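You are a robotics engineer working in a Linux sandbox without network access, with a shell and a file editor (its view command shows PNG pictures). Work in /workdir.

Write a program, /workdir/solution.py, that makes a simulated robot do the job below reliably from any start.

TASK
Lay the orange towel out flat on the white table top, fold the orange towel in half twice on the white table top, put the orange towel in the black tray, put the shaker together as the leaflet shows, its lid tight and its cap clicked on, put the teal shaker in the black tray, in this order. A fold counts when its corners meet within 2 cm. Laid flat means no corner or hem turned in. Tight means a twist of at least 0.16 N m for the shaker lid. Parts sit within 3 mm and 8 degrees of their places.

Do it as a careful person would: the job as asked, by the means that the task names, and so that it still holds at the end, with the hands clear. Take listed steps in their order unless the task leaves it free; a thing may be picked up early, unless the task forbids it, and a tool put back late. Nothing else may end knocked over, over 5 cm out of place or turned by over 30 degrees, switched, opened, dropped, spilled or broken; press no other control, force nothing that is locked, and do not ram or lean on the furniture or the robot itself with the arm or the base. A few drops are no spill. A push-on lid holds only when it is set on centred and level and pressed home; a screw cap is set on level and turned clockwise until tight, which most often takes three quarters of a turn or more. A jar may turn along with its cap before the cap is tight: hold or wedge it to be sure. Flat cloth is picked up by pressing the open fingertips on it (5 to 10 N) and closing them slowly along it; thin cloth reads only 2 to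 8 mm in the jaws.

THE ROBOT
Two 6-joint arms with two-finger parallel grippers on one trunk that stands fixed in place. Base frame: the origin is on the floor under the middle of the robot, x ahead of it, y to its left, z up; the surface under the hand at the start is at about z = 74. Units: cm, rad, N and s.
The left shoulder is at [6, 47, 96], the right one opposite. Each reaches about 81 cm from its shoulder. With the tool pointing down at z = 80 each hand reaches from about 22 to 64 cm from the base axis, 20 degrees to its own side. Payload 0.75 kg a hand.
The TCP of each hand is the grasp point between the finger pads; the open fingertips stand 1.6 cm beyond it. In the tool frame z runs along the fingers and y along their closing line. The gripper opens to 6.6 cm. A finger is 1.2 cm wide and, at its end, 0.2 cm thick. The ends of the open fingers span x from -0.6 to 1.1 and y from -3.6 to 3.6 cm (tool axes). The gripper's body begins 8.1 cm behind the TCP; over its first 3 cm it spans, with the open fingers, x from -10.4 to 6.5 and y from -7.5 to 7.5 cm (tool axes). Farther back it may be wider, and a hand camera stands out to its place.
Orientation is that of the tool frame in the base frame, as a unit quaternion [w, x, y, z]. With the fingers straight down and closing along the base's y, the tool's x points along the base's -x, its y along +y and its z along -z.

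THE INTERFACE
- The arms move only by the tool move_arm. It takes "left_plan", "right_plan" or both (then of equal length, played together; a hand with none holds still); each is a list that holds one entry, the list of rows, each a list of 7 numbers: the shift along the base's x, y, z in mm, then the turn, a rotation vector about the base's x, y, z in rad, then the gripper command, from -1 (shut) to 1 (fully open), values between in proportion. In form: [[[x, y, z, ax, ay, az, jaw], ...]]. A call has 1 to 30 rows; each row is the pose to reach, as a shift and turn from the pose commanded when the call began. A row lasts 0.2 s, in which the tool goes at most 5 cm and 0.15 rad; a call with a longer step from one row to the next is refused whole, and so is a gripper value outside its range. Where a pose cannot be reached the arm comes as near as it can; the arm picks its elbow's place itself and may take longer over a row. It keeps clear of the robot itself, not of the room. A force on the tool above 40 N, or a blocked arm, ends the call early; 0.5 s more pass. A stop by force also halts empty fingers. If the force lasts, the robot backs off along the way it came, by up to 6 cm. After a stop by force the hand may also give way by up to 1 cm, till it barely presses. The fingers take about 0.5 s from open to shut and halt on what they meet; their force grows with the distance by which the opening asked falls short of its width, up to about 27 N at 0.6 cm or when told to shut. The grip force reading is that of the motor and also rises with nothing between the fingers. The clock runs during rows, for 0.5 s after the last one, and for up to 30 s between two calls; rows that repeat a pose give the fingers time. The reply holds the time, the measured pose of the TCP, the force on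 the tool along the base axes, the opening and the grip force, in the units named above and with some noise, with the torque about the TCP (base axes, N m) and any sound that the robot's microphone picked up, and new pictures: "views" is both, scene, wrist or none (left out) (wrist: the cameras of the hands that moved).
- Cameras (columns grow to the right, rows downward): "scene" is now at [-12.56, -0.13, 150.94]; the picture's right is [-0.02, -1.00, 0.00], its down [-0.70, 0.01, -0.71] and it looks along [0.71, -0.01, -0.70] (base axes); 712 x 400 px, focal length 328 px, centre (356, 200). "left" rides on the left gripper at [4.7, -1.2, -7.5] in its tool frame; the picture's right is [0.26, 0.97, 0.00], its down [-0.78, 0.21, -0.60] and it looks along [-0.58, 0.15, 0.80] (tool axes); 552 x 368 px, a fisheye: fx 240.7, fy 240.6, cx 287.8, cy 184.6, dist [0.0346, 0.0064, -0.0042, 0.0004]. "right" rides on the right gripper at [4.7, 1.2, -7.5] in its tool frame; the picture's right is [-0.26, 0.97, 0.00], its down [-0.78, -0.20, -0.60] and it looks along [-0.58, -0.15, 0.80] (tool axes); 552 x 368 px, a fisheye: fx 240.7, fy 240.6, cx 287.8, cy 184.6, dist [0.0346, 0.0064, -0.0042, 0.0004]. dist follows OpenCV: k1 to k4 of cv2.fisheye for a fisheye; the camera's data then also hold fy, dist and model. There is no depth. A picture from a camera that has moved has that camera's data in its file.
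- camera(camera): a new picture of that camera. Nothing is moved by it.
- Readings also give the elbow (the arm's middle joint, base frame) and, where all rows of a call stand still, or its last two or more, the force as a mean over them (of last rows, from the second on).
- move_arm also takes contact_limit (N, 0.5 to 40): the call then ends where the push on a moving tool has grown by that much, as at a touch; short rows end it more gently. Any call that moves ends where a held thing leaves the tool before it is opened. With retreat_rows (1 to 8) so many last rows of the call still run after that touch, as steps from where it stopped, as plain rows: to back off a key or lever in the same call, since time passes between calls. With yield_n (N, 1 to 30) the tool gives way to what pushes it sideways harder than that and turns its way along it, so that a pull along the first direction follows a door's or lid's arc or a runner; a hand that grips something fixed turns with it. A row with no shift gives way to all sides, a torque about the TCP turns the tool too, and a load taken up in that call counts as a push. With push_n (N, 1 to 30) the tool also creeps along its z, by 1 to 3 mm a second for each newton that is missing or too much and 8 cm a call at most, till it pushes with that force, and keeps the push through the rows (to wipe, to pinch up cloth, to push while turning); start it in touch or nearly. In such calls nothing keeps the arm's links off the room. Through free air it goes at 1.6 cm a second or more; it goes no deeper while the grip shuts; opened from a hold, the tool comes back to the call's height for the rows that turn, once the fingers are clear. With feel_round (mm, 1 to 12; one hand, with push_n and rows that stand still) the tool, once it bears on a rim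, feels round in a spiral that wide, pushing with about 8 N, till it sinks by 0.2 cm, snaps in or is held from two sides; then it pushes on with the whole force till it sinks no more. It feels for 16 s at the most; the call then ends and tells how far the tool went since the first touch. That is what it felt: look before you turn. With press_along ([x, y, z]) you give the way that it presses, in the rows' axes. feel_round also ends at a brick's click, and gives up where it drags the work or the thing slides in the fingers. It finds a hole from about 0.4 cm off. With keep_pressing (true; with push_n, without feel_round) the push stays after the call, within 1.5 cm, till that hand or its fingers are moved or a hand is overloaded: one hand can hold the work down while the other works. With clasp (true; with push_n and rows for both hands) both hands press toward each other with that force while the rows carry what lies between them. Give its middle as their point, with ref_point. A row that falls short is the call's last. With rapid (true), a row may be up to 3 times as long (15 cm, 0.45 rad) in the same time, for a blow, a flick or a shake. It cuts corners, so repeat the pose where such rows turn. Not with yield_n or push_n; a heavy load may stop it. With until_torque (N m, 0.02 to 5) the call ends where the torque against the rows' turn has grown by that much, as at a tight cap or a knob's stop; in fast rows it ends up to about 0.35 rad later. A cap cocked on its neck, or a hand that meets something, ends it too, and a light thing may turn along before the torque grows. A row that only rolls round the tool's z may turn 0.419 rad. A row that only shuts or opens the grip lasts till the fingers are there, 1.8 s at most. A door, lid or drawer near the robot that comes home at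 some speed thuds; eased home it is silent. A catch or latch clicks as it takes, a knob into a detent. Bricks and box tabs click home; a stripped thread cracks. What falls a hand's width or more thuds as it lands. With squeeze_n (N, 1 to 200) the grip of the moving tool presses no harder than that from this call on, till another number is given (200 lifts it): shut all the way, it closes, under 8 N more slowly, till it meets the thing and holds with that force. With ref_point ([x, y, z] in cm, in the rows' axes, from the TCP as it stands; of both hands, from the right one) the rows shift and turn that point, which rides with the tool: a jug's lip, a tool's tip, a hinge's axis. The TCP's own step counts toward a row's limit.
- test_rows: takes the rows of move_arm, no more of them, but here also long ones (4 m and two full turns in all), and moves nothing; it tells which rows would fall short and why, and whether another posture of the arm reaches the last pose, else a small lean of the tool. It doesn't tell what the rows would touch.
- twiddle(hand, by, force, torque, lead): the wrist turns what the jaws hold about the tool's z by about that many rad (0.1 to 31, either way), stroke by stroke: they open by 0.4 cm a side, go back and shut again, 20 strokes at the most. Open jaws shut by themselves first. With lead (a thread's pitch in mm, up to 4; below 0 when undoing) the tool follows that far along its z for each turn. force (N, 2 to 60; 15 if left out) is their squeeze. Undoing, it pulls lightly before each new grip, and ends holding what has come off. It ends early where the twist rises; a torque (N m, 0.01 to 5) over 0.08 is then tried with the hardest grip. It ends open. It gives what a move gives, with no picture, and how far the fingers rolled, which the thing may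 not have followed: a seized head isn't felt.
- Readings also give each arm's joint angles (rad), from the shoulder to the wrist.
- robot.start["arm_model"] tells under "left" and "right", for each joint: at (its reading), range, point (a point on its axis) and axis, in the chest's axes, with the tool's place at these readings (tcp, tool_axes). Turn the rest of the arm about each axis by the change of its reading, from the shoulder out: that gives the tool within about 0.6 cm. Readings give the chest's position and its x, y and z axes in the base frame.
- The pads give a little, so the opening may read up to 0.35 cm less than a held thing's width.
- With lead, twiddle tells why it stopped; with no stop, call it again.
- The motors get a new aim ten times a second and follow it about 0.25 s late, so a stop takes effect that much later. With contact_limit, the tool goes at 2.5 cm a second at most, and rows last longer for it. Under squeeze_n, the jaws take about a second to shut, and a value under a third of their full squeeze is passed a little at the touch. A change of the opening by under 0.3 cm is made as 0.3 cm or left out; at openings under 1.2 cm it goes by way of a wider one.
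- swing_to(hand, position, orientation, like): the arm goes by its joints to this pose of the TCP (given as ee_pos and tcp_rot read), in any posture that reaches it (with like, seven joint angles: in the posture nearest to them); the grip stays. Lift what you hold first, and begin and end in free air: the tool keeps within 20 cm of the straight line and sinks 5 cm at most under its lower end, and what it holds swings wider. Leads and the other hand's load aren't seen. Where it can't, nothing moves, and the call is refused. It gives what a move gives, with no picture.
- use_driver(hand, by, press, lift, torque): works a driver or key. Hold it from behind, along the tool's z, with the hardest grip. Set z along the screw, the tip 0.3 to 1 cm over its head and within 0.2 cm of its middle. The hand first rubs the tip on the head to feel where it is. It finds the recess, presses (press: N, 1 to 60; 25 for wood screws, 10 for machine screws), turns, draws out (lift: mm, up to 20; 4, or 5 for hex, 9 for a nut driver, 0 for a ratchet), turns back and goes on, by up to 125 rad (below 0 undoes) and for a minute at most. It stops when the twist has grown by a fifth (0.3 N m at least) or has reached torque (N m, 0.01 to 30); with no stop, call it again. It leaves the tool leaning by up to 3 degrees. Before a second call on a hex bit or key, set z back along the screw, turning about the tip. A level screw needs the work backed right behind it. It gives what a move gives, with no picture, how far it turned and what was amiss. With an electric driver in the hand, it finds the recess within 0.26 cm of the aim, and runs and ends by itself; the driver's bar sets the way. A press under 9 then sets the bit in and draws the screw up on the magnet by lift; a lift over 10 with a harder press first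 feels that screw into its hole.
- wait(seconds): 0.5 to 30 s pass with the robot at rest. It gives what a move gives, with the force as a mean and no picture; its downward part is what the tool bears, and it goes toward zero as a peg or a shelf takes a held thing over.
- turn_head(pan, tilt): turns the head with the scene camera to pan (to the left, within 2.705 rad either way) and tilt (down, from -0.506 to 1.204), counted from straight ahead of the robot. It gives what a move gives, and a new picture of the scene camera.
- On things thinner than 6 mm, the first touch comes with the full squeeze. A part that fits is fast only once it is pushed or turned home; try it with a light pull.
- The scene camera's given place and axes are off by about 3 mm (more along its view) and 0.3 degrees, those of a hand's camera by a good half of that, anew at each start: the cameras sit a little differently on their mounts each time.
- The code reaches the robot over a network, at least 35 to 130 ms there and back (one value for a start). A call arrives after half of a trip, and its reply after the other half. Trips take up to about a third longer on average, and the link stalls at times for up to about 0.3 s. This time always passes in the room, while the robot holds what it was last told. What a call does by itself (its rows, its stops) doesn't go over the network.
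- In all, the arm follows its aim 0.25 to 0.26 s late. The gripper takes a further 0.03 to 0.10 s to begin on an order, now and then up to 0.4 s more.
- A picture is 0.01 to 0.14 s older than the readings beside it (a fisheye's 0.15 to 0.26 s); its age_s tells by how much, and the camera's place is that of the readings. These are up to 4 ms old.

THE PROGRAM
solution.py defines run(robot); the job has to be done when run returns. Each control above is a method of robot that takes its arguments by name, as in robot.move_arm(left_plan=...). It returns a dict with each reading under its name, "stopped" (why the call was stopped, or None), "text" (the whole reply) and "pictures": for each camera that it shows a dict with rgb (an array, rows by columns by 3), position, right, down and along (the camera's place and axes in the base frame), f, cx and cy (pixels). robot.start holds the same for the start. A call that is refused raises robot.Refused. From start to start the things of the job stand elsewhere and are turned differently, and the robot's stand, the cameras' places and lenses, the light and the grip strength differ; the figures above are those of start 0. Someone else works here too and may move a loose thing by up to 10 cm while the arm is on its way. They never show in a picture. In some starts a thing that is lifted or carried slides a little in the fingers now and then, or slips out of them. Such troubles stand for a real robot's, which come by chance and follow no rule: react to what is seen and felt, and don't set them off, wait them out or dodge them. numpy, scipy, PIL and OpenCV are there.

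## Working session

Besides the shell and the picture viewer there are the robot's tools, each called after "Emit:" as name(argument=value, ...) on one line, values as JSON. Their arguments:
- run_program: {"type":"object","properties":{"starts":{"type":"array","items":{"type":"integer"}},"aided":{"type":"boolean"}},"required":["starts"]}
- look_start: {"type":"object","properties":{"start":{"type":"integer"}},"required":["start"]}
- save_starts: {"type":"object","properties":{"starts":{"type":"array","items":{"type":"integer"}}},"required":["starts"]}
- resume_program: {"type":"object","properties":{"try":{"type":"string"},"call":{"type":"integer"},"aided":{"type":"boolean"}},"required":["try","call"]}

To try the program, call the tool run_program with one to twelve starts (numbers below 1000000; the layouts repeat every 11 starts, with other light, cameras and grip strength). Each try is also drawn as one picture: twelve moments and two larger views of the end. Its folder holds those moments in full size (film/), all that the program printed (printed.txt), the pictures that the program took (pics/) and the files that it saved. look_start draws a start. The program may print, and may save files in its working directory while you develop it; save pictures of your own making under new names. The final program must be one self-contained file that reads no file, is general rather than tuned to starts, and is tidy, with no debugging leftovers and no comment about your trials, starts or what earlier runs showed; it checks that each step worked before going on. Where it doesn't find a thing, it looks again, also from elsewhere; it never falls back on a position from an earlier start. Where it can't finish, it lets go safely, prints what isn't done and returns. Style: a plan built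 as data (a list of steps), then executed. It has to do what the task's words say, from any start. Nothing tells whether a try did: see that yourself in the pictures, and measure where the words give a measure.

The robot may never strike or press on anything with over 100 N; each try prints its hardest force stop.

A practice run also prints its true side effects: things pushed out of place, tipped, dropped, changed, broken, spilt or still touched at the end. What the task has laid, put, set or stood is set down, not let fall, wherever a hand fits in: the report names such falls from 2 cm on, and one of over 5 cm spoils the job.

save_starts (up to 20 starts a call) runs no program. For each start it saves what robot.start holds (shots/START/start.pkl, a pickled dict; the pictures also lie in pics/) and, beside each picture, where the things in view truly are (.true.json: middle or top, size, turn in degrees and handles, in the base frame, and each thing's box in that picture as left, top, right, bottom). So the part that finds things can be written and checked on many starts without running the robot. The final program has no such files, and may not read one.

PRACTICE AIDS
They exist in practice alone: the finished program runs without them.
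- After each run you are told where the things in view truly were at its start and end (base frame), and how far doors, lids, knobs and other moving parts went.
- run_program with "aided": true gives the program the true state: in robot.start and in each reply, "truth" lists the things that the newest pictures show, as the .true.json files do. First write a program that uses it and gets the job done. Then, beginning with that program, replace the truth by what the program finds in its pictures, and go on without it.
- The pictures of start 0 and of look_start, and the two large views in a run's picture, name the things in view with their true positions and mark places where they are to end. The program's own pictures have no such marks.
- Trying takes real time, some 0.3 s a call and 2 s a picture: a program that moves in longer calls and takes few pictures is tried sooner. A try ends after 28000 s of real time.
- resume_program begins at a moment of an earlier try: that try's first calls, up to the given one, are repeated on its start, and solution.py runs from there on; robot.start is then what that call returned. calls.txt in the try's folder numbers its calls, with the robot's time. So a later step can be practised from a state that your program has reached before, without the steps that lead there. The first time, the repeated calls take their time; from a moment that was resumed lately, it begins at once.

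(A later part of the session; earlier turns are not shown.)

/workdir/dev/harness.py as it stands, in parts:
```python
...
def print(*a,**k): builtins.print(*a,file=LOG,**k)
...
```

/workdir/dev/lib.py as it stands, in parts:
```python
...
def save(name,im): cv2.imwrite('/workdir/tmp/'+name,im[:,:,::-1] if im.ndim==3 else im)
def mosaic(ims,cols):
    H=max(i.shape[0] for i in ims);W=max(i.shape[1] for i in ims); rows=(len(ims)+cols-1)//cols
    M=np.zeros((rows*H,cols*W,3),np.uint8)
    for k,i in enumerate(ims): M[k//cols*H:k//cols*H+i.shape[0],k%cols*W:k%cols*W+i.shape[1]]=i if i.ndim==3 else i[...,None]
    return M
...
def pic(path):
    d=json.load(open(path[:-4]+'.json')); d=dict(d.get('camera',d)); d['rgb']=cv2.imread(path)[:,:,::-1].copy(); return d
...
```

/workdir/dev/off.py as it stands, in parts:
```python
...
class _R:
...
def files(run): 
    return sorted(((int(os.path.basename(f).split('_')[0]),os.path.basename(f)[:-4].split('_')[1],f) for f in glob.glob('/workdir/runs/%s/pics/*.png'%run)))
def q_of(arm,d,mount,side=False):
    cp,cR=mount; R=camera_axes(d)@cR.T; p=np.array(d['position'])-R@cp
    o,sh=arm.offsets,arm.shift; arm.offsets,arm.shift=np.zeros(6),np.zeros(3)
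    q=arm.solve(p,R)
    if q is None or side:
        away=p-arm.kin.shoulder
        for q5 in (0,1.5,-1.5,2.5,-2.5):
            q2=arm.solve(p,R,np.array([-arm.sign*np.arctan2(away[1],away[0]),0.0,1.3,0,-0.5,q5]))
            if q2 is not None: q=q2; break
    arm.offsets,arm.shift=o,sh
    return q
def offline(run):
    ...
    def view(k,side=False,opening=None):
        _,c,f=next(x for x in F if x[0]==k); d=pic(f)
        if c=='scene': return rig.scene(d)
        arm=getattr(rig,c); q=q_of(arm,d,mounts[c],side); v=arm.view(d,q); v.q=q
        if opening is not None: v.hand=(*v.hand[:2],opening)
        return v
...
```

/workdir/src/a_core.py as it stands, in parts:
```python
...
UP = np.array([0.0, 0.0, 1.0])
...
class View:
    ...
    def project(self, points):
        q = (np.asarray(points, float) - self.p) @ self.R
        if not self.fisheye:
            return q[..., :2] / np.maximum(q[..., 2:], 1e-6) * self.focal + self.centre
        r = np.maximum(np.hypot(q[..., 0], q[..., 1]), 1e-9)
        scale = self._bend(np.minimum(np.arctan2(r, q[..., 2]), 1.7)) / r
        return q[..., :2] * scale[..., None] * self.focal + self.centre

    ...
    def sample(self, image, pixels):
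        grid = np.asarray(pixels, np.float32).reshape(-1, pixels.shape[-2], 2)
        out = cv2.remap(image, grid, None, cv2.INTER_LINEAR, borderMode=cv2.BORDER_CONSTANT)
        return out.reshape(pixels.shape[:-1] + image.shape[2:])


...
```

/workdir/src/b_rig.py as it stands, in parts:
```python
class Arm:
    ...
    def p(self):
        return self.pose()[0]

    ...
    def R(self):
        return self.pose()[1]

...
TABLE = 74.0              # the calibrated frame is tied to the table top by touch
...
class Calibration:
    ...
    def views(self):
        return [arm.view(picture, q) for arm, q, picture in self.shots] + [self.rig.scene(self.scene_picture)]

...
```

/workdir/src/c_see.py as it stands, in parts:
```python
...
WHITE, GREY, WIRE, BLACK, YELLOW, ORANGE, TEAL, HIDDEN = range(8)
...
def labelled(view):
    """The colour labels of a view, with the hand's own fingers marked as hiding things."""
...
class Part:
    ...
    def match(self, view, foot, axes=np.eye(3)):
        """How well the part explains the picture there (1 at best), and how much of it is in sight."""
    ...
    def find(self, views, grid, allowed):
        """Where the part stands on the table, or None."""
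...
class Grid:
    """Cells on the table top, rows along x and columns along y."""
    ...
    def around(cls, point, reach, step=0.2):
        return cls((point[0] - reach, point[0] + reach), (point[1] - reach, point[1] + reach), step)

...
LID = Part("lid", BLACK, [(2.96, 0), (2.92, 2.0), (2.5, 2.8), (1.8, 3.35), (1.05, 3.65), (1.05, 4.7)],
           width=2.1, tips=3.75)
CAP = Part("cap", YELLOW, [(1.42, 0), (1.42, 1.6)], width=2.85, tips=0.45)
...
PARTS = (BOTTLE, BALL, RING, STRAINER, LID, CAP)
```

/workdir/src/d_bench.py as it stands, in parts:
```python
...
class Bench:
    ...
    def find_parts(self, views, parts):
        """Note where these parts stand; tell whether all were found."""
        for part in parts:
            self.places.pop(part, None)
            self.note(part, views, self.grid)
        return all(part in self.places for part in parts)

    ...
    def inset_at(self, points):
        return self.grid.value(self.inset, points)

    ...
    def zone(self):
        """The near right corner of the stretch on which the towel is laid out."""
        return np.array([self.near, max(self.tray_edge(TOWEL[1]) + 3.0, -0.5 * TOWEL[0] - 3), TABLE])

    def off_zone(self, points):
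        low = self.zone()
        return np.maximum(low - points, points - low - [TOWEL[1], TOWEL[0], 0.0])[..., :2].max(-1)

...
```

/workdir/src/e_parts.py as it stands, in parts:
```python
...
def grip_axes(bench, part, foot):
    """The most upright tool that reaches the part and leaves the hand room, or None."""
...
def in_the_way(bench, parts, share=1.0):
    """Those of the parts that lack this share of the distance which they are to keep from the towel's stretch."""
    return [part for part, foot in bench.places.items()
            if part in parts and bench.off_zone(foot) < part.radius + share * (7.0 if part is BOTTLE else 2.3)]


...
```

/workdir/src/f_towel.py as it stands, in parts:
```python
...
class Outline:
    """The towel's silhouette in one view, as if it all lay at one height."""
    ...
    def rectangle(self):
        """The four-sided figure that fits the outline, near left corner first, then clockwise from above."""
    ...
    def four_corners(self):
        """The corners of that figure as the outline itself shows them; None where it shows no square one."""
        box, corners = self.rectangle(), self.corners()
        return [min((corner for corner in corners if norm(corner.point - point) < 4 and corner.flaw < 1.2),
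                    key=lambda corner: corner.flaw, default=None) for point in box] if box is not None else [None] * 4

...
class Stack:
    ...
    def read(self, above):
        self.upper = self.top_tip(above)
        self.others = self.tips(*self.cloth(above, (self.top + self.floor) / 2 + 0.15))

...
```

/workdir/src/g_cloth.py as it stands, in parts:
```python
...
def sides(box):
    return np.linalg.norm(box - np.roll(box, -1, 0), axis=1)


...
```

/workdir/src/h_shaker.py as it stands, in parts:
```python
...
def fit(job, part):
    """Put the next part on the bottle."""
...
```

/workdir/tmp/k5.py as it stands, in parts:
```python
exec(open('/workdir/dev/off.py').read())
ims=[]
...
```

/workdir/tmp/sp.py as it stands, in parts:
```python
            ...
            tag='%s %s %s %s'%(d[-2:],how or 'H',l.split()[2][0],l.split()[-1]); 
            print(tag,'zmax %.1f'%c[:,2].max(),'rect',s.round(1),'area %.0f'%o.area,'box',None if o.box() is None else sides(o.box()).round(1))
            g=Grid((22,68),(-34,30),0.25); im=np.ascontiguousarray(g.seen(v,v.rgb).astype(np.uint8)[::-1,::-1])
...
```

View /workdir/tmp/k2.png

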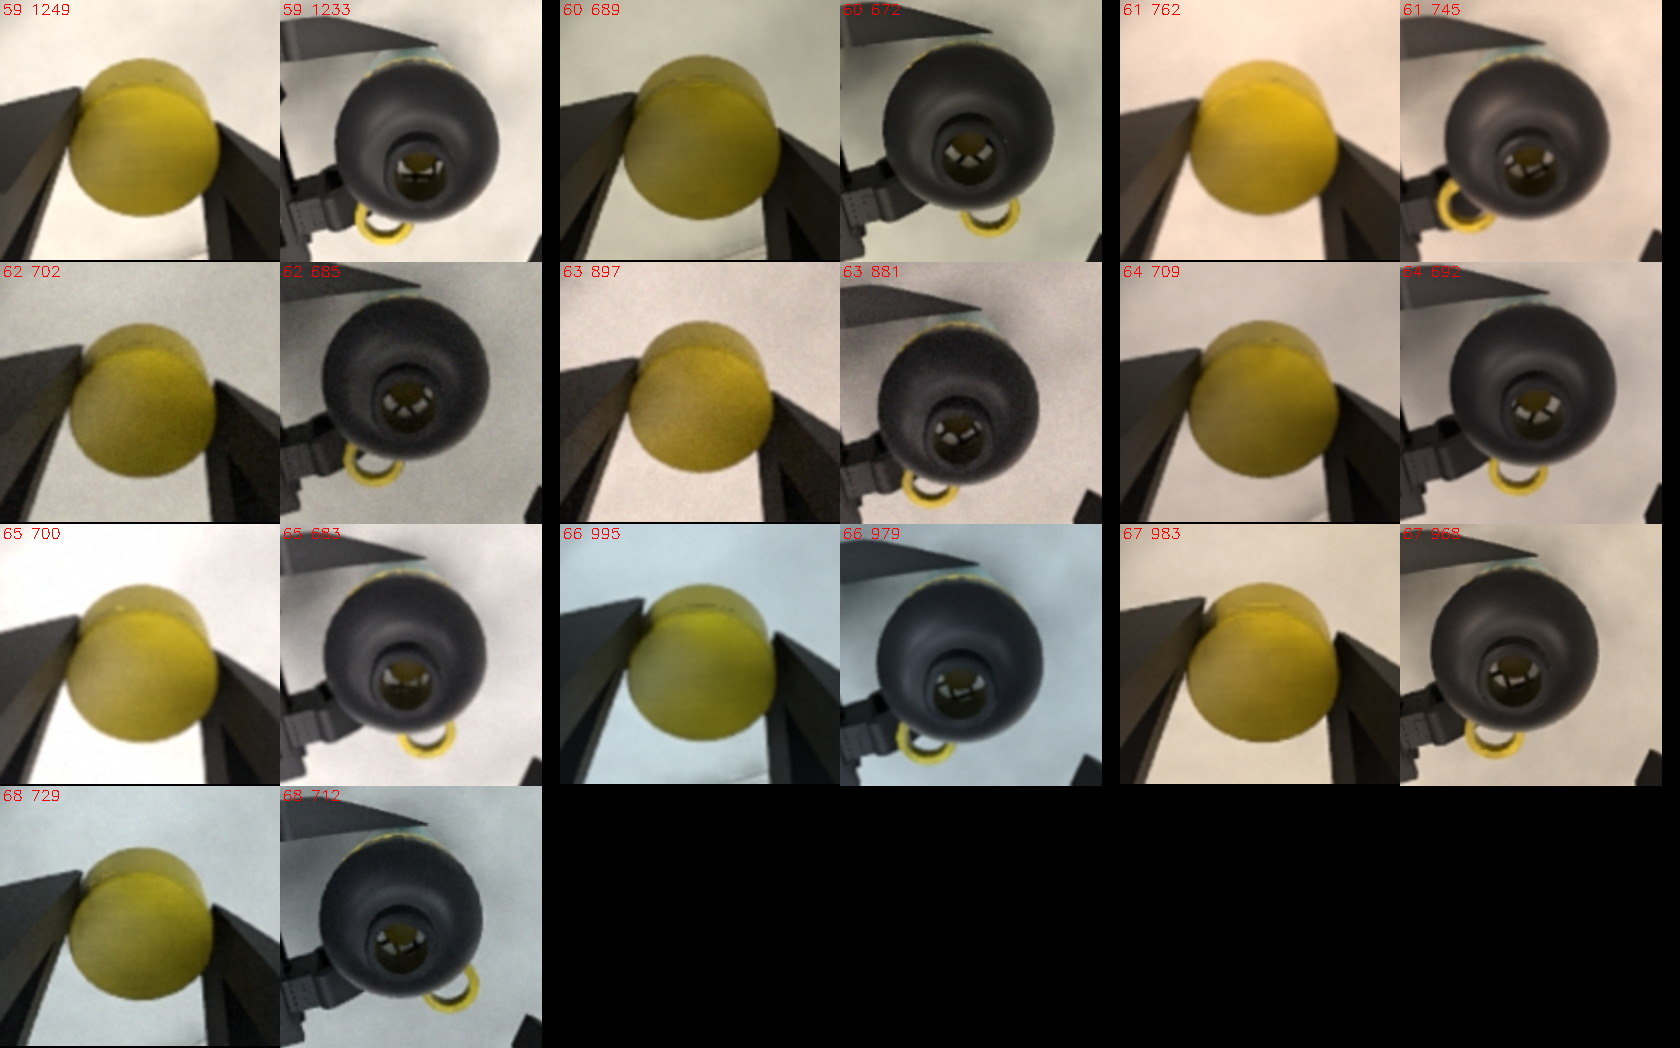

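```bash
cd /workdir; cat > tmp/k6.py <<'EOF'
exec(open('/workdir/dev/off.py').read())
job=offline('059_start59'); F=job.F; b=job.bench
print([(k,c) for k,c,f in F if k>1225])
v=job.view(1282); p,R,_=v.hand
f=CAP.find([v],Grid.around(p,6,0.25),np.ones((48,48))[:Grid.around(p,6,0.25).points.shape[0],:Grid.around(p,6,0.25).points.shape[1]]); print('cap on table, tool frame',R.T@(f-p), p)
for k in (1183,1185,1231,1233,1286):
    v=job.view(k); p,R,_=v.hand
    f=LID.fit(v,np.array([36.3,9.5,TABLE+13.65]),reach=3,fine=0.01)[0]; print(k,p,f,LID.match(v,f))
save('k2.png',mosaic([job.view(k).rgb for k in (1233,1249,1282,1286)]+[job.view(k).rgb[60:400,100:652] for k,c,f in F if k>1286 and c=='scene'][:2],3))
for s in (60,61,62,63,64,65,66,67,68):
    L=[l.split() for l in open('/workdir/runs/059_start%d/calls.txt'%s)]
    cams=[i for i,l in enumerate(L) if l[3]=='camera']
    a,c=cams[-5],cams[-4]
    print(s,[round(float(L[i][1])-float(L[i-1][1]),1) for i in range(a+1,c)])
EOF
python3 tmp/k6.py
```

```text
[(1231, 'left'), (1233, 'left'), (1235, 'left'), (1239, 'left'), (1247, 'left'), (1249, 'left'), (1282, 'left'), (1286, 'left'), (1301, 'right'), (1312, 'right'), (1323, 'right'), (1334, 'right'), (1345, 'right'), (1355, 'right'), (1367, 'right'), (1378, 'right'), (1389, 'right'), (1400, 'right'), (1410, 'right'), (1424, 'right')]
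cap on table, tool frame [ 0.9  -0.2   7.09] [31.35 33.54 81.11]
1183 [36.49  9.26 97.29] [36.35  9.43 87.65] (np.float64(0.8722608419492572), np.float64(0.9948538575965907))
1185 [36.48  9.18 97.02] [36.3   9.31 87.65] (np.float64(0.8690865301909513), np.float64(0.9918753173704152))
1231 [36.07  9.17 96.78] [36.11  9.48 87.65] (np.float64(0.8701397800978113), np.float64(0.9901095963646084))
1233 [36.25  8.93 96.44] [36.16  9.49 87.65] (np.float64(0.8739196915303816), np.float64(0.9800065078274702))
1286 [36.47  9.29 96.63] [37.33 12.5  87.65] (np.float64(0.934119782214156), np.float64(0.9766150248465361))
60 [3.7, 1.2, 1.3, 1.4, 1.2, 1.4, 1.3, 1.4, 1.4, 1.4, 1.3, 1.2, 1.2, 1.2, 1.3, 1.4, 1.8, 1.8, 1.8, 1.5, 1.8, 2.0, 1.1]
61 [3.5, 1.5, 1.5, 1.4, 1.5, 1.2, 1.3, 1.3, 1.4, 1.3, 1.2, 1.8, 1.9, 1.8, 1.8, 1.5, 1.8, 2.0, 1.1]
62 [3.5, 1.4, 1.4, 1.4, 1.2, 1.4, 1.4, 1.4, 1.4, 1.3, 1.4, 1.4, 1.4, 1.4, 1.4, 1.4, 1.4, 1.2, 1.4, 1.3, 1.1, 1.9, 1.8, 1.8, 1.8, 1.4, 1.8, 2.0, 1.0]
63 [3.4, 1.4, 1.4, 1.4, 1.2, 1.5, 1.4, 1.4, 1.4, 1.4, 1.4, 1.4, 1.4, 1.4, 1.2, 1.2, 1.2, 1.2, 1.2, 1.2, 1.2, 1.8, 1.8, 1.8, 1.8, 1.4, 1.8, 1.8, 1.0]
64 [3.7, 1.6, 1.4, 1.4, 1.3, 1.2, 1.4, 1.4, 1.4, 1.4, 1.3, 1.2, 1.4, 1.4, 1.4, 1.4, 1.4, 1.3, 1.2, 1.2, 1.2, 1.8, 1.8, 1.8, 1.8, 1.8, 1.4, 1.9, 2.0, 1.0]
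65 [3.7, 1.2, 1.4, 1.4, 1.4, 1.3, 1.2, 1.2, 1.4, 1.2, 1.2, 1.8, 1.8, 1.8, 1.8, 1.4, 1.8, 2.0, 1.0]
66 [3.4, 1.4, 1.4, 1.3, 1.4, 1.2, 1.1, 1.2, 1.2, 1.2, 1.1, 1.8, 1.8, 1.8, 1.7, 1.4, 1.8, 2.0, 0.9]
67 [3.5, 1.2, 1.3, 1.4, 1.2, 1.2, 1.3, 1.2, 1.2, 1.2, 1.2, 1.7, 1.8, 2.1, 1.9, 1.4, 1.8, 1.9, 1.0]
68 [3.6, 1.2, 1.2, 1.4, 1.1, 1.4, 1.1, 1.2, 1.2, 1.1, 1.2, 1.7, 1.8, 1.7, 1.4, 2.6, 1.9, 1.0]
```

View /workdir/tmp/k2.png

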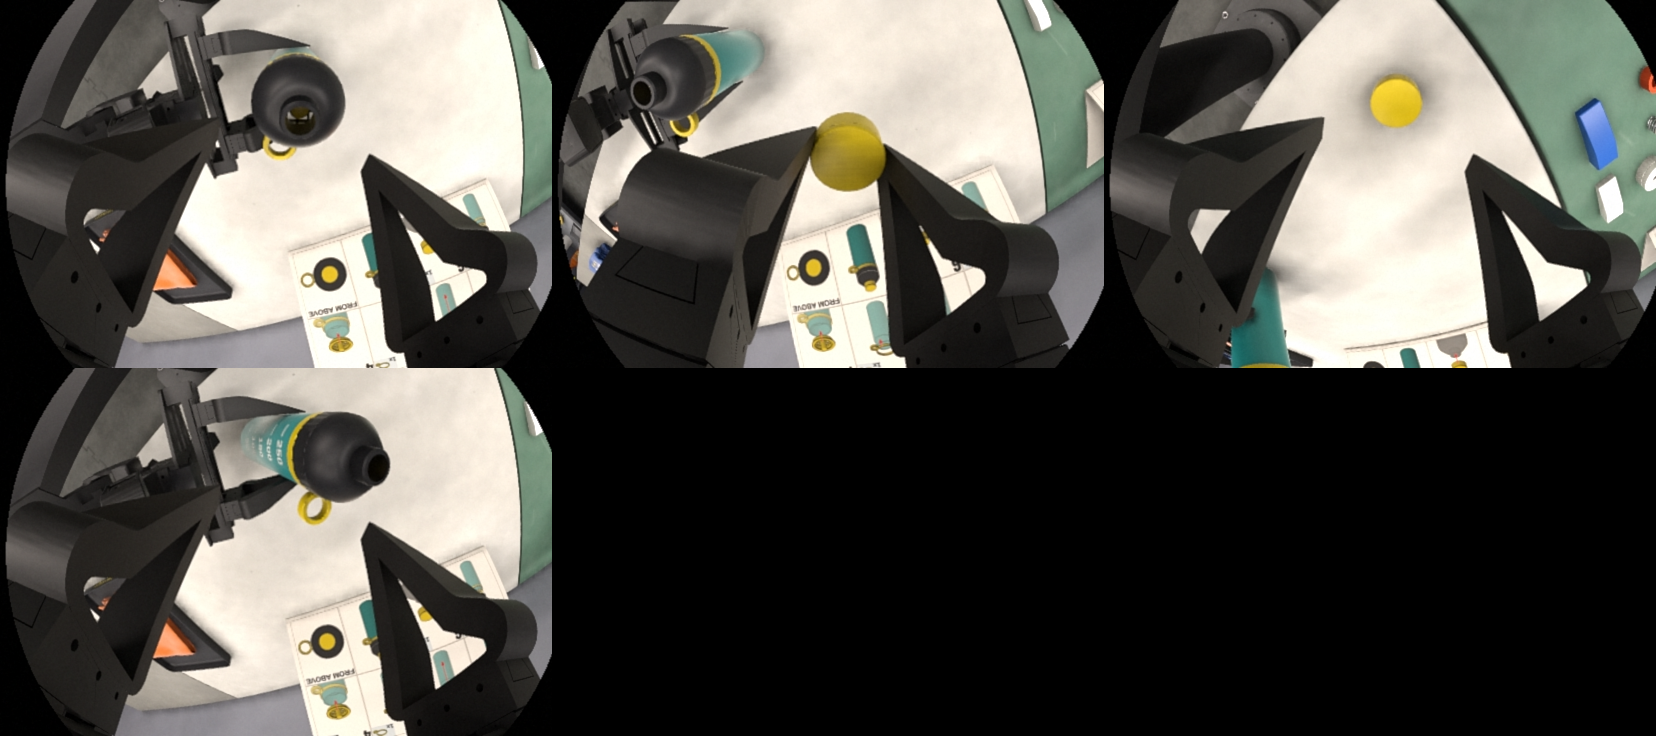

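```bash
cd /workdir; cat > tmp/k7.py <<'EOF'
exec(open('/workdir/dev/off.py').read())
job=offline('059_start58'); F=job.F; b=job.bench
print([(k,c) for k,c,f in F][17:])
b.find_parts(job.views,PARTS)
print({p.name:f[:2] for p,f in b.places.items()}, b.zone(), b.eye)
print([p.name for p in in_the_way(b,PARTS)], {p.name:grip_axes(b,p,f) is not None for p,f in b.places.items()})
ks=[k for k,c,f in F if c=='left'][9:]
save('k2.png',mosaic([cv2.resize(job.view(k).rgb,None,fx=.5,fy=.5) for k in ks[:20]]+[job.views[-1].rgb[100:284,120:396]],7))
EOF
python3 tmp/k7.py
```

```text
[(39, 'right'), (42, 'right'), (44, 'right'), (80, 'left'), (82, 'left'), (92, 'left'), (98, 'left'), (114, 'left'), (116, 'left'), (120, 'left'), (139, 'left'), (142, 'left'), (147, 'left'), (164, 'left'), (167, 'left'), (172, 'left'), (177, 'left'), (182, 'left'), (197, 'left'), (202, 'left'), (206, 'left'), (212, 'left'), (215, 'left'), (231, 'left'), (235, 'left'), (237, 'left'), (253, 'left'), (257, 'left'), (261, 'left'), (271, 'left'), (273, 'left'), (289, 'left'), (293, 'left'), (299, 'left'), (306, 'left'), (309, 'left'), (325, 'left'), (329, 'left'), (334, 'left'), (350, 'left'), (355, 'left'), (358, 'left'), (374, 'left'), (378, 'left'), (383, 'left'), (399, 'left'), (403, 'left'), (406, 'left'), (422, 'left')]
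{'bottle': array([52.5 , 17.97]), 'ball': array([36.59, 14.31]), 'ring': array([42.94, 31.94]), 'strainer': array([31.31, 30.72]), 'lid': array([61.47, 26.03]), 'cap': array([49.06, 25.16])} [ 29.5  -21.67  74.  ] 0.0
['bottle', 'ball', 'lid', 'cap'] {'bottle': True, 'ball': True, 'ring': True, 'strainer': True, 'lid': True, 'cap': False}
```

View /workdir/tmp/k2.png

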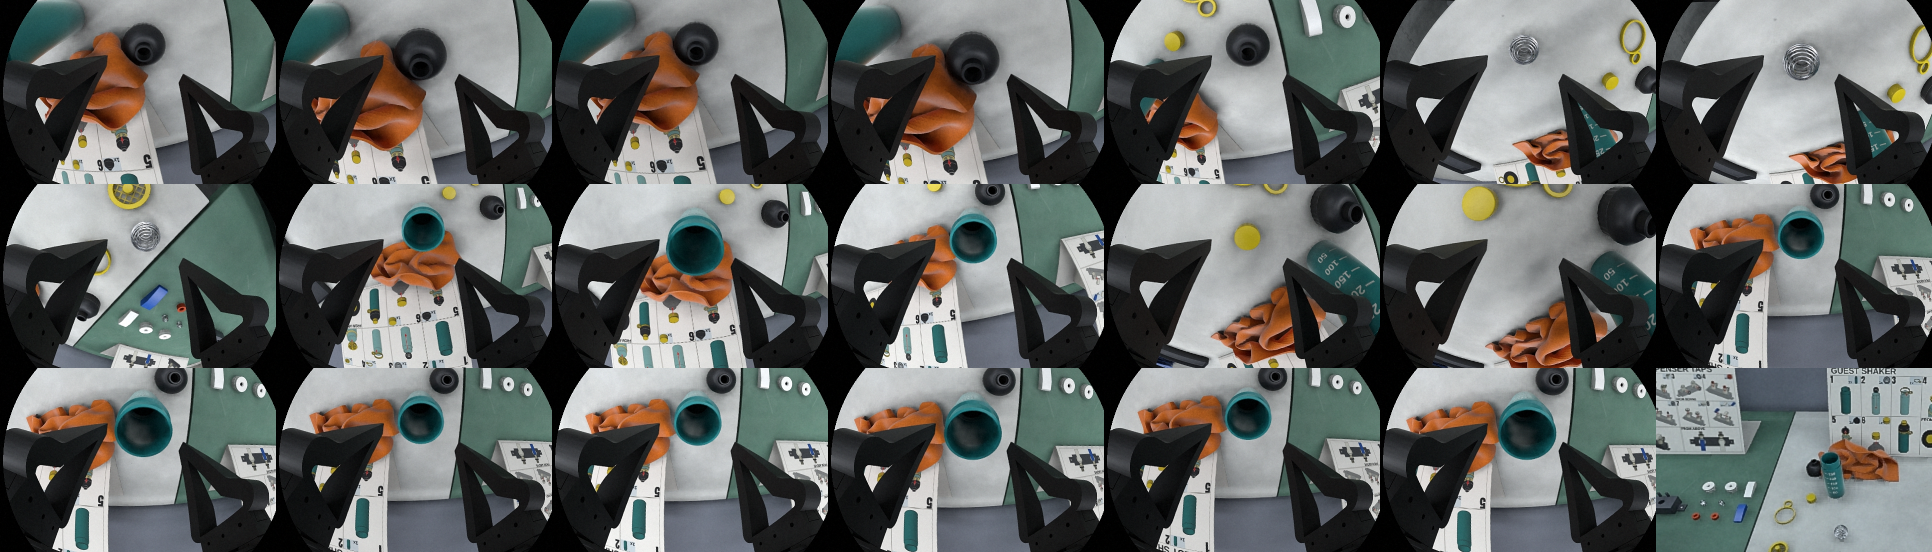

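```bash
cd /workdir; sed -n 300,325p src/g_cloth.py; cat > tmp/k8.py <<'EOF'
exec(open('/workdir/dev/off.py').read())
import sys
run=sys.argv[1]; lo,hi=int(sys.argv[2]),int(sys.argv[3])
job=offline(run); F=job.F; b=job.bench
print(b.zone(), b.tray)
ims=[]; last=None
for k,c,f in F:
    if c=='scene' and lo<=k<=hi:
        v=job.view(k); lab=labelled(v)
        o=Outline(b,v); 
        if (lab[60:330,200:520]==BLACK).mean()>0.17: continue
        if last is not None and k-last<=2: continue
        last=k
        box=o.box(); r=o.rectangle()
        print(k,'area %.0f'%o.area,'sides',sides(box) if box is not None else None,[None if x is None else round(x.flaw,2) for x in o.four_corners()], sides(r) if r is not None else None, '' if box is None else (round(b.off_zone(box).max(),1),round(b.inset_at(box).min(),1)))
        g=Grid((22,68),(-32,34),0.25); im=v.sample(v.rgb,v.project(g.points+0.45*UP))[::-1,::-1].copy(); cv2.putText(im,'%d'%k,(2,14),0,.5,(255,0,0),1); ims.append(im)
save('k2.png',mosaic(ims,7))
EOF
python3 tmp/k8.py 059_start69 100 5000
```

```text
        arm = other
    raise Trouble("no opposite corners of the towel came to hand")


def clean_hems(job, outline):
    """The long hems that can be taken as the towel lies, the near one first: (corners, the way inward)."""
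    corners = outline.four_corners()
    for a, b, way in ((corners[0], corners[3], 1), (corners[1], corners[2], -1)):
        if a and b and TOWEL[0] - 2.1 < norm(a.point - b.point) < TOWEL[0] + 1.2 and a.point[1] > b.point[1] + 35:
            ends, inward = dict(zip(job.rig.arms, (a, b))), way * np.cross(unit(a.point - b.point), UP)
            if all(hem_pinch(job.bench, arm, corner, inward) for arm, corner in ends.items()):
                yield ends, inward


def spread(job):
    """Get the ends of a long hem into the hands and lay the towel down from them."""
    outline, relaid = survey(job), job.relaid
    box, hem = outline.rectangle(), next(clean_hems(job, outline), None)
    job.relaid += 1
    if relaid < 3 and hem and outline.area > (1200 if relaid else 900):
        take_hem(job, *hem)
    elif relaid < 1 and measures(box, (13.0, 19.0), (41.0, 48.0)):      # folded once: upright hands take the top layer
        ends = dict(zip(job.rig.arms, corners_of(box)[::3]))
        take_hem(job, ends, axes_of(box)[0], rolling=[0.0], base=TABLE + CLOTH)
    else:
        job.relaid = 0
[ 29.75 -21.34  74.  ] (array([ 51.47, -38.88,  74.  ]), np.float64(13.298576470138272))Traceback (most recent call last):
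  File "/workdir/tmp/k8.py", line 17, in <module>
    save('k2.png',mosaic(ims,7))
                  ~~~~~~^^^^^^^
  File "<string>", line 12, in mosaic
ValueError: max() iterable argument is empty
```

View /workdir/tmp/k2.png

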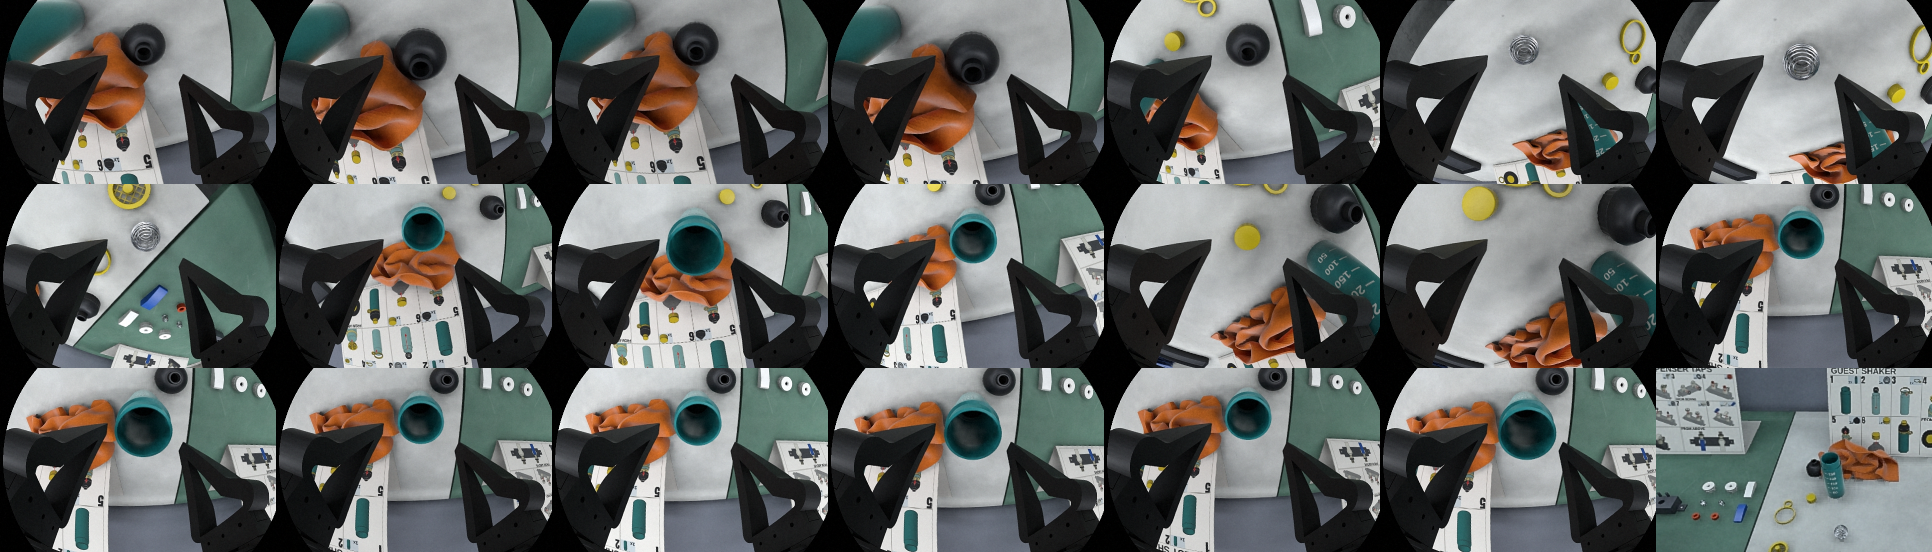

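```bash
cd /workdir; sed -i 's/if (lab\[60:330,200:520\]==BLACK).mean()>0.17: continue/if (lab[130:260,260:420]==BLACK).mean()>0.03: continue/' tmp/k8.py; python3 tmp/k8.py 059_start69 100 5000
```

```text
[ 29.75 -21.34  74.  ] (array([ 51.47, -38.88,  74.  ]), np.float64(13.298576470138272))
201 area 395 sides None [None, None, None, np.float64(0.88)] [17.69 25.91 21.22 26.03] 
213 area 581 sides None [None, None, None, np.float64(1.12)] [29.77 20.2  41.54 21.17] 
216 area 555 sides None [None, np.float64(0.53), None, None] [14.83 54.45 14.93 50.94] 
242 area 994 sides None [None, None, None, None] [16.   71.6  25.51 72.21] 
279 area 1310 sides [29.24 44.56 28.79 43.82] [np.float64(0.57), np.float64(0.2), np.float64(0.41), np.float64(0.66)] [29.43 44.71 28.98 44.12] (np.float64(1.4), np.float64(3.0))
305 area 653 sides [14.55 44.88 14.42 45.23] [np.float64(0.52), np.float64(0.57), np.float64(0.47), np.float64(0.66)] [14.22 44.91 14.27 45.31] (np.float64(1.0), np.float64(3.2))
315 area 654 sides [14.54 44.83 14.42 45.24] [np.float64(0.52), np.float64(0.56), np.float64(0.47), np.float64(0.67)] [14.24 44.9  14.28 45.31] (np.float64(1.0), np.float64(3.2))
326 area 648 sides None [np.float64(0.43), np.float64(0.2), np.float64(0.68), None] [13.9  46.42 15.55 49.33] 
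337 area 353 sides None [np.float64(0.51), None, np.float64(0.61), np.float64(0.4)] [15.98 22.44 14.58 22.94] 
354 area 344 sides None [np.float64(0.56), None, np.float64(0.59), np.float64(0.7)] [15.52 22.2  14.86 22.37] 
371 area 340 sides None [np.float64(0.52), None, np.float64(0.69), np.float64(0.66)] [15.45 22.02 14.84 22.22] 
387 area 337 sides None [np.float64(0.7), np.float64(0.97), np.float64(1.08), None] [15.41 21.81 14.68 22.21] 
393 area 337 sides None [np.float64(0.77), np.float64(0.97), np.float64(0.94), None] [15.41 21.87 14.71 22.14] 
409 area 719 sides None [None, None, None, None] [34.15 20.17 37.23 24.39] 
436 area 891 sides None [None, None, None, None] [33.85 67.8  20.16 69.17] 
466 area 510 sides None [np.float64(0.44), None, np.float64(0.54), None] [21.51 28.68 20.76 25.55] 
477 area 272 sides None [None, None, None, None] [20.23 20.8  19.33 11.66] 
526 area 834 sides None [None, None, None, None] [20.71 67.4  16.12 67.54] 
559 area 795 sides None [None, None, np.float64(0.42), None] [30.97 40.51 26.19 41.59] 
571 area 634 sides None [None, None, None, None] [41.01 19.83 40.85 15.31] 
574 area 553 sides None [None, None, None, None] [17.44 55.01 13.74 45.79] 
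597 area 702 sides None [None, None, None, None] [24.75 62.6  11.15 64.06] 
606 area 590 sides None [None, None, None, None] [18.5  55.98 21.78 36.3 ] 
629 area 749 sides None [np.float64(0.51), np.float64(0.43), None, None] [27.76 44.85 28.9  42.17] 
668 area 964 sides None [None, None, None, None] [20.3  68.   24.12 68.11] 
677 area 831 sides None [None, None, None, None] [26.65 51.74 28.97 43.43] 
700 area 769 sides None [np.float64(0.79), np.float64(0.58), None, None] [28.25 41.68 30.35 41.64] 
738 area 516 sides None [None, None, None, None] [15.5  52.4  21.74 52.77] 
769 area 1122 sides [30.22 35.38 28.57 39.54] [np.float64(0.5), np.float64(0.6), np.float64(0.47), np.float64(0.33)] [30.18 35.56 28.86 40.47] (np.float64(3.1), np.float64(6.3))
781 area 635 sides None [np.float64(0.75), None, None, np.float64(0.67)] [32.76 24.72 31.07 19.08] 
805 area 952 sides None [None, None, None, None] [24.04 62.4  37.17 63.77] 
814 area 862 sides None [None, None, None, None] [24.81 53.85 31.6  35.79] 
839 area 1311 sides [29.67 44.6  29.2  43.8 ] [np.float64(0.47), np.float64(0.69), np.float64(0.35), np.float64(0.0)] [29.6  44.71 29.   43.86] (np.float64(1.8), np.float64(2.2))
864 area 669 sides None [np.float64(1.1), np.float64(0.65), np.float64(0.42), None] [14.7  45.   14.48 44.89] 
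874 area 669 sides None [np.float64(1.09), np.float64(0.65), np.float64(0.59), None] [14.69 44.99 14.49 44.89] 
900 area 695 sides [15.41 45.14 14.41 44.6 ] [np.float64(0.14), np.float64(0.45), np.float64(0.81), np.float64(0.65)] [15.57 44.67 15.12 44.58] (np.float64(1.1), np.float64(4.8))
940 area 474 sides None [None, None, None, None] [21.37 35.47 12.56 37.37] 
998 area 289 sides None [None, np.float64(0.82), None, None] [18.1  15.11 26.33 19.26] 
1009 area 353 sides None [None, None, None, None] [32.16 13.37 30.87 15.99] 
1033 area 169 sides None [None, None, None, None] [12.78 25.2  12.83 25.2 ] 
1067 area 511 sides None [None, None, np.float64(0.8), None] [26.27 27.76 26.56 27.29] 
1103 area 623 sides None [None, None, None, None] [ 7.48 66.2  21.88 67.75] 
1138 area 575 sides None [None, None, None, np.float64(1.15)] [20.49 27.68 27.95 44.79] 
1172 area 437 sides None [None, None, None, np.float64(1.11)] [12.   39.07 10.78 43.17] 
1175 area 686 sides None [None, np.float64(0.67), None, None] [17.47 55.96 15.42 53.72] 
1198 area 691 sides None [None, None, None, None] [13.8  63.2  21.69 63.69] 
1207 area 720 sides None [None, np.float64(0.48), None, None] [28.65 51.62 23.48 34.89] 
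1232 area 826 sides None [None, np.float64(0.43), np.float64(0.4), None] [19.61 44.   22.92 40.28] 
1245 area 595 sides None [None, None, None, None] [38.92 16.63 39.97 19.02] 
1271 area 823 sides None [None, None, None, None] [22.21 66.   21.21 66.  ] 
1305 area 1117 sides None [np.float64(0.95), None, np.float64(0.35), np.float64(0.56)] [23.62 44.29 29.82 43.19] 
1335 area 1113 sides None [None, None, np.float64(0.42), np.float64(0.61)] [25.81 43.95 29.44 42.6 ] 
1347 area 507 sides None [None, None, None, None] [41.93 24.23 33.56 16.47] 
1350 area 804 sides None [None, np.float64(0.44), None, None] [18.29 54.35 21.91 53.37] 
1374 area 875 sides None [None, None, None, None] [ 7.86 69.6  30.73 73.26] 
1407 area 721 sides None [None, None, np.float64(0.14), np.float64(0.81)] [20.64 37.42 29.78 42.04] 
1420 area 533 sides None [None, None, None, None] [35.91 17.81 35.81 15.73] 
1474 area 819 sides None [None, None, None, None] [13.26 60.8  24.84 61.89] 
1507 area 502 sides None [None, None, np.float64(0.26), None] [20.43 30.63 21.89 30.84] 
1518 area 538 sides None [None, None, None, None] [42.54 14.82 44.7  14.16] 
1521 area 842 sides None [None, np.float64(0.56), None, None] [18.95 61.13 27.84 56.45] 
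1544 area 1005 sides None [None, None, None, None] [ 8.36 75.2  32.05 78.84] 
1577 area 1275 sides None [np.float64(0.59), None, np.float64(0.31), np.float64(0.14)] [28.71 43.22 29.34 44.4 ] 
1604 area 1264 sides None [np.float64(0.45), None, np.float64(0.14), np.float64(0.45)] [28.64 43.24 29.   44.34] 
1631 area 1263 sides None [np.float64(0.35), None, np.float64(0.32), np.float64(0.62)] [28.05 43.19 29.64 44.38] 
1659 area 1280 sides None [np.float64(0.37), None, np.float64(0.56), np.float64(0.6)] [28.49 42.97 29.82 44.81] 
```

View /workdir/tmp/k2.png

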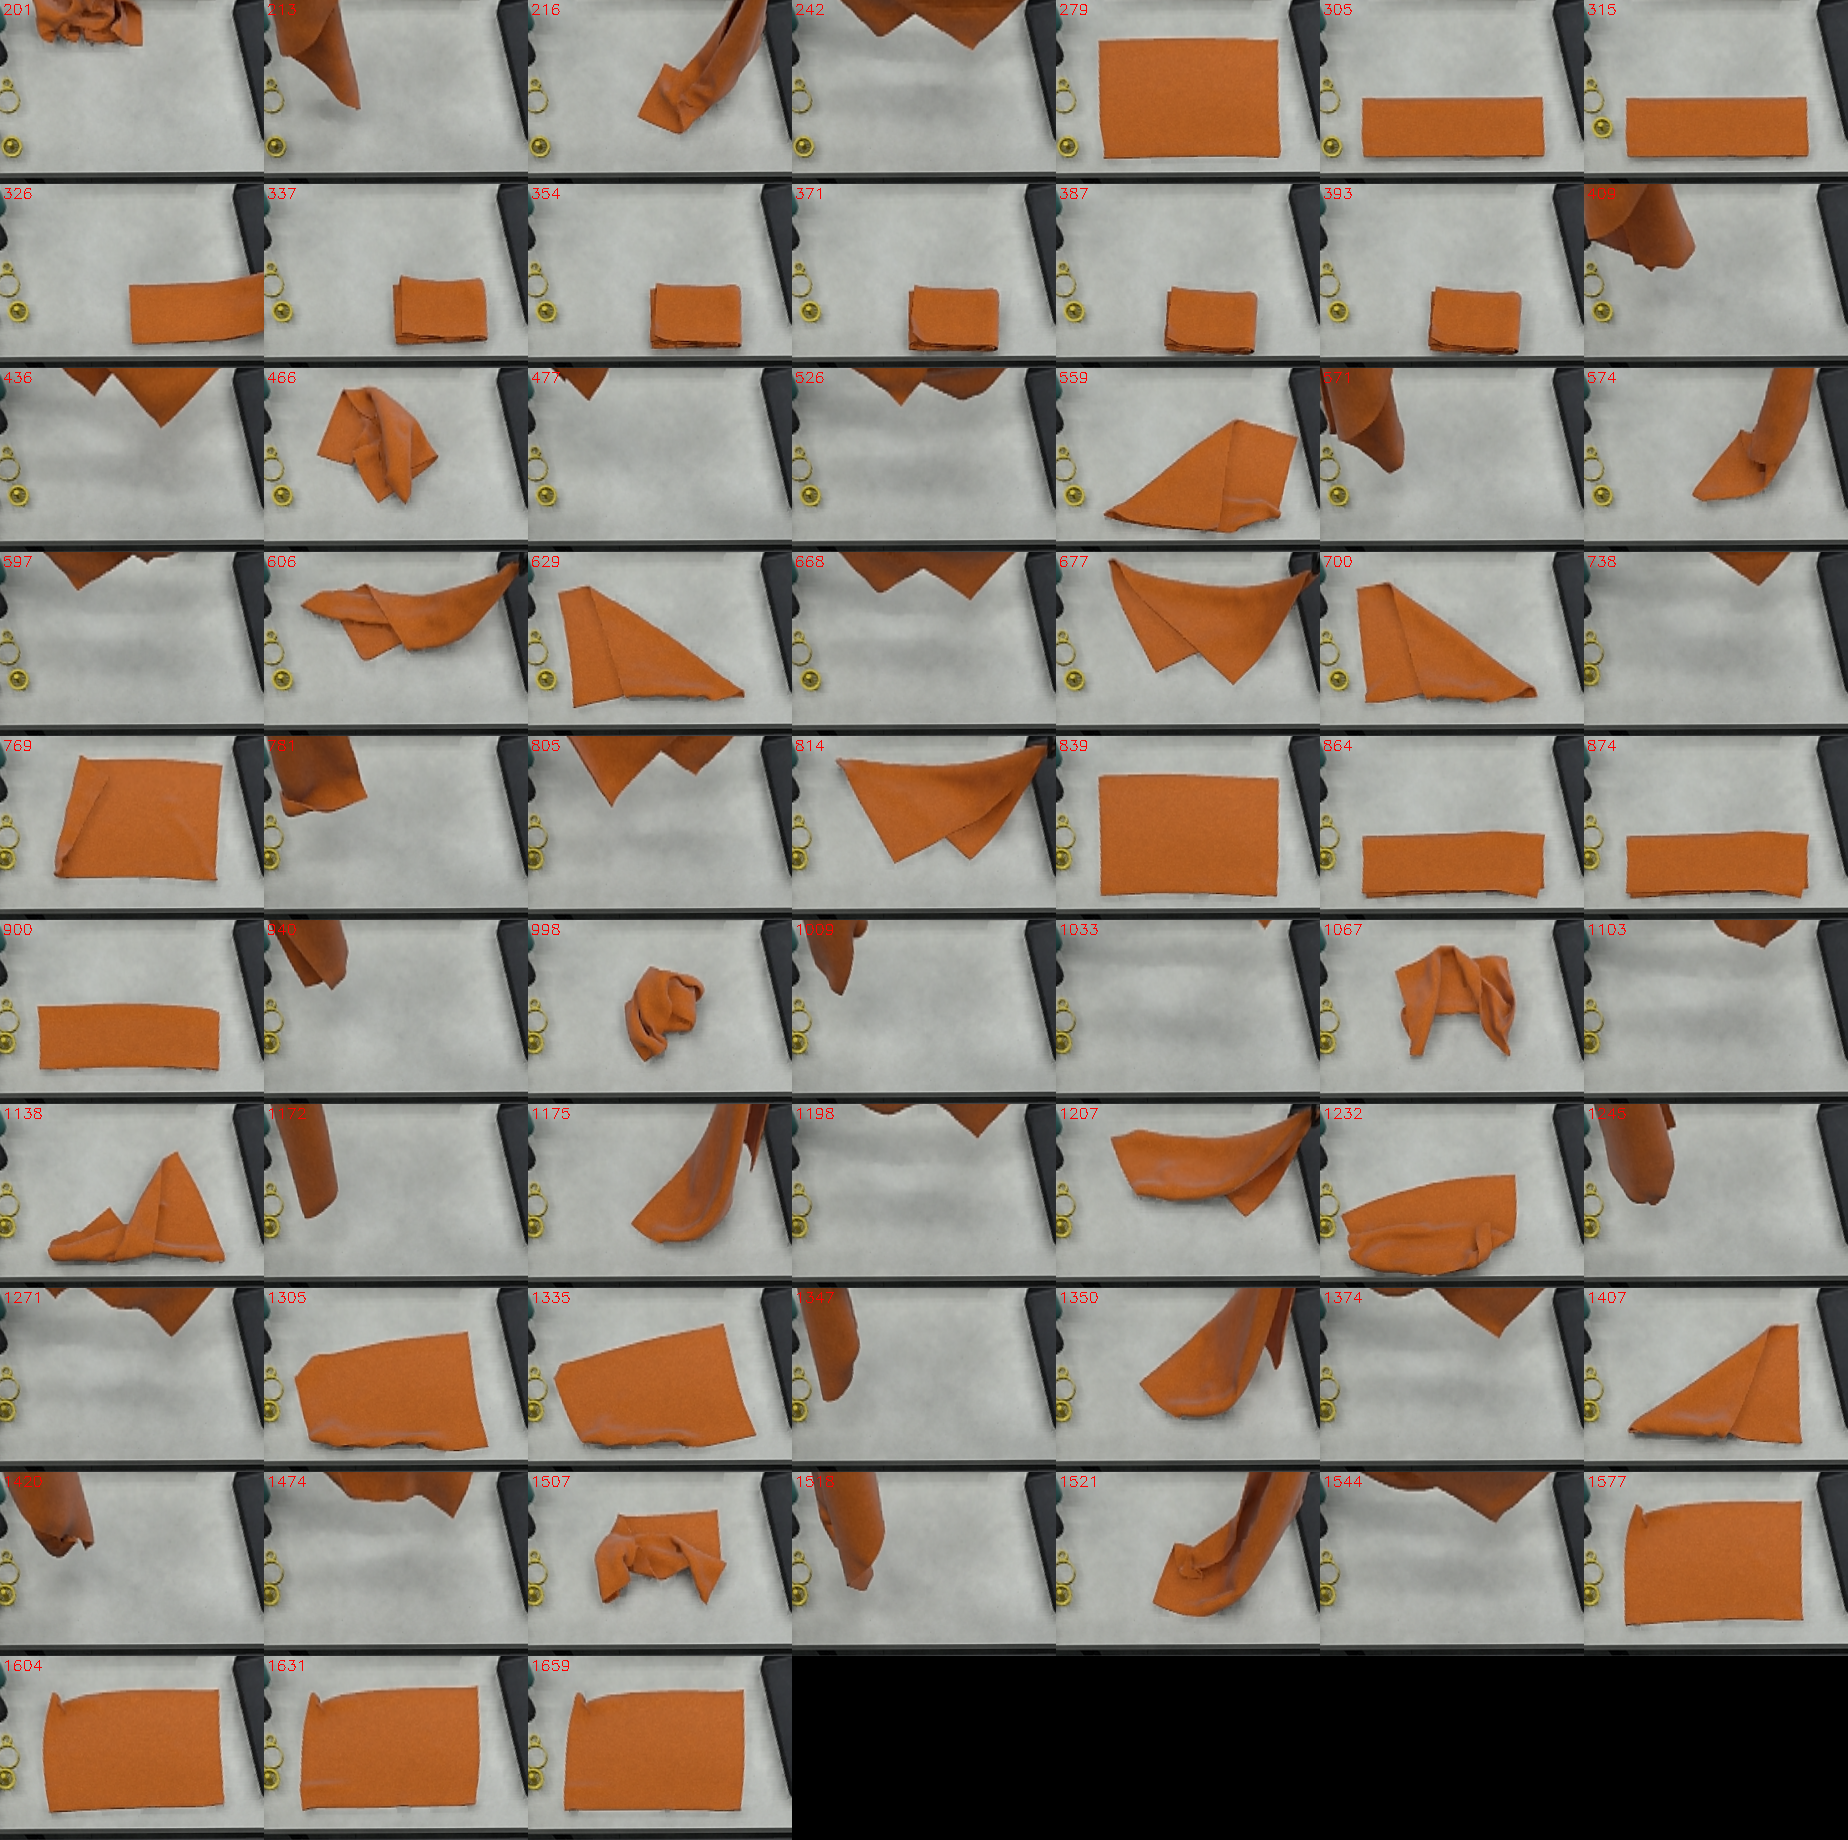

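```bash
cd /workdir; cat > tmp/k9.py <<'EOF'
exec(open('/workdir/dev/off.py').read())
import sys
ims=[]
for spec in sys.argv[1:]:
    s,lo,hi=map(int,spec.split(':'))
    F=files('059_start%d'%s)
    for k,c,f in F:
        if lo<=k<=hi and c!='scene':
            d=pic(f)
            if d['along'][2]<-0.8 and d['position'][2]<90.5 and d['position'][0]<46:
                im=d['rgb'][20:330,110:470].copy(); cv2.putText(im,'%d %d%s'%(s,k,c[0]),(2,14),0,.5,(255,0,0),1); ims.append(im)
save('k2.png',mosaic(ims,5))
EOF
python3 tmp/k9.py 69:306:400 69:865:873 60:200:425 63:200:400
```

```text
(no output)
```

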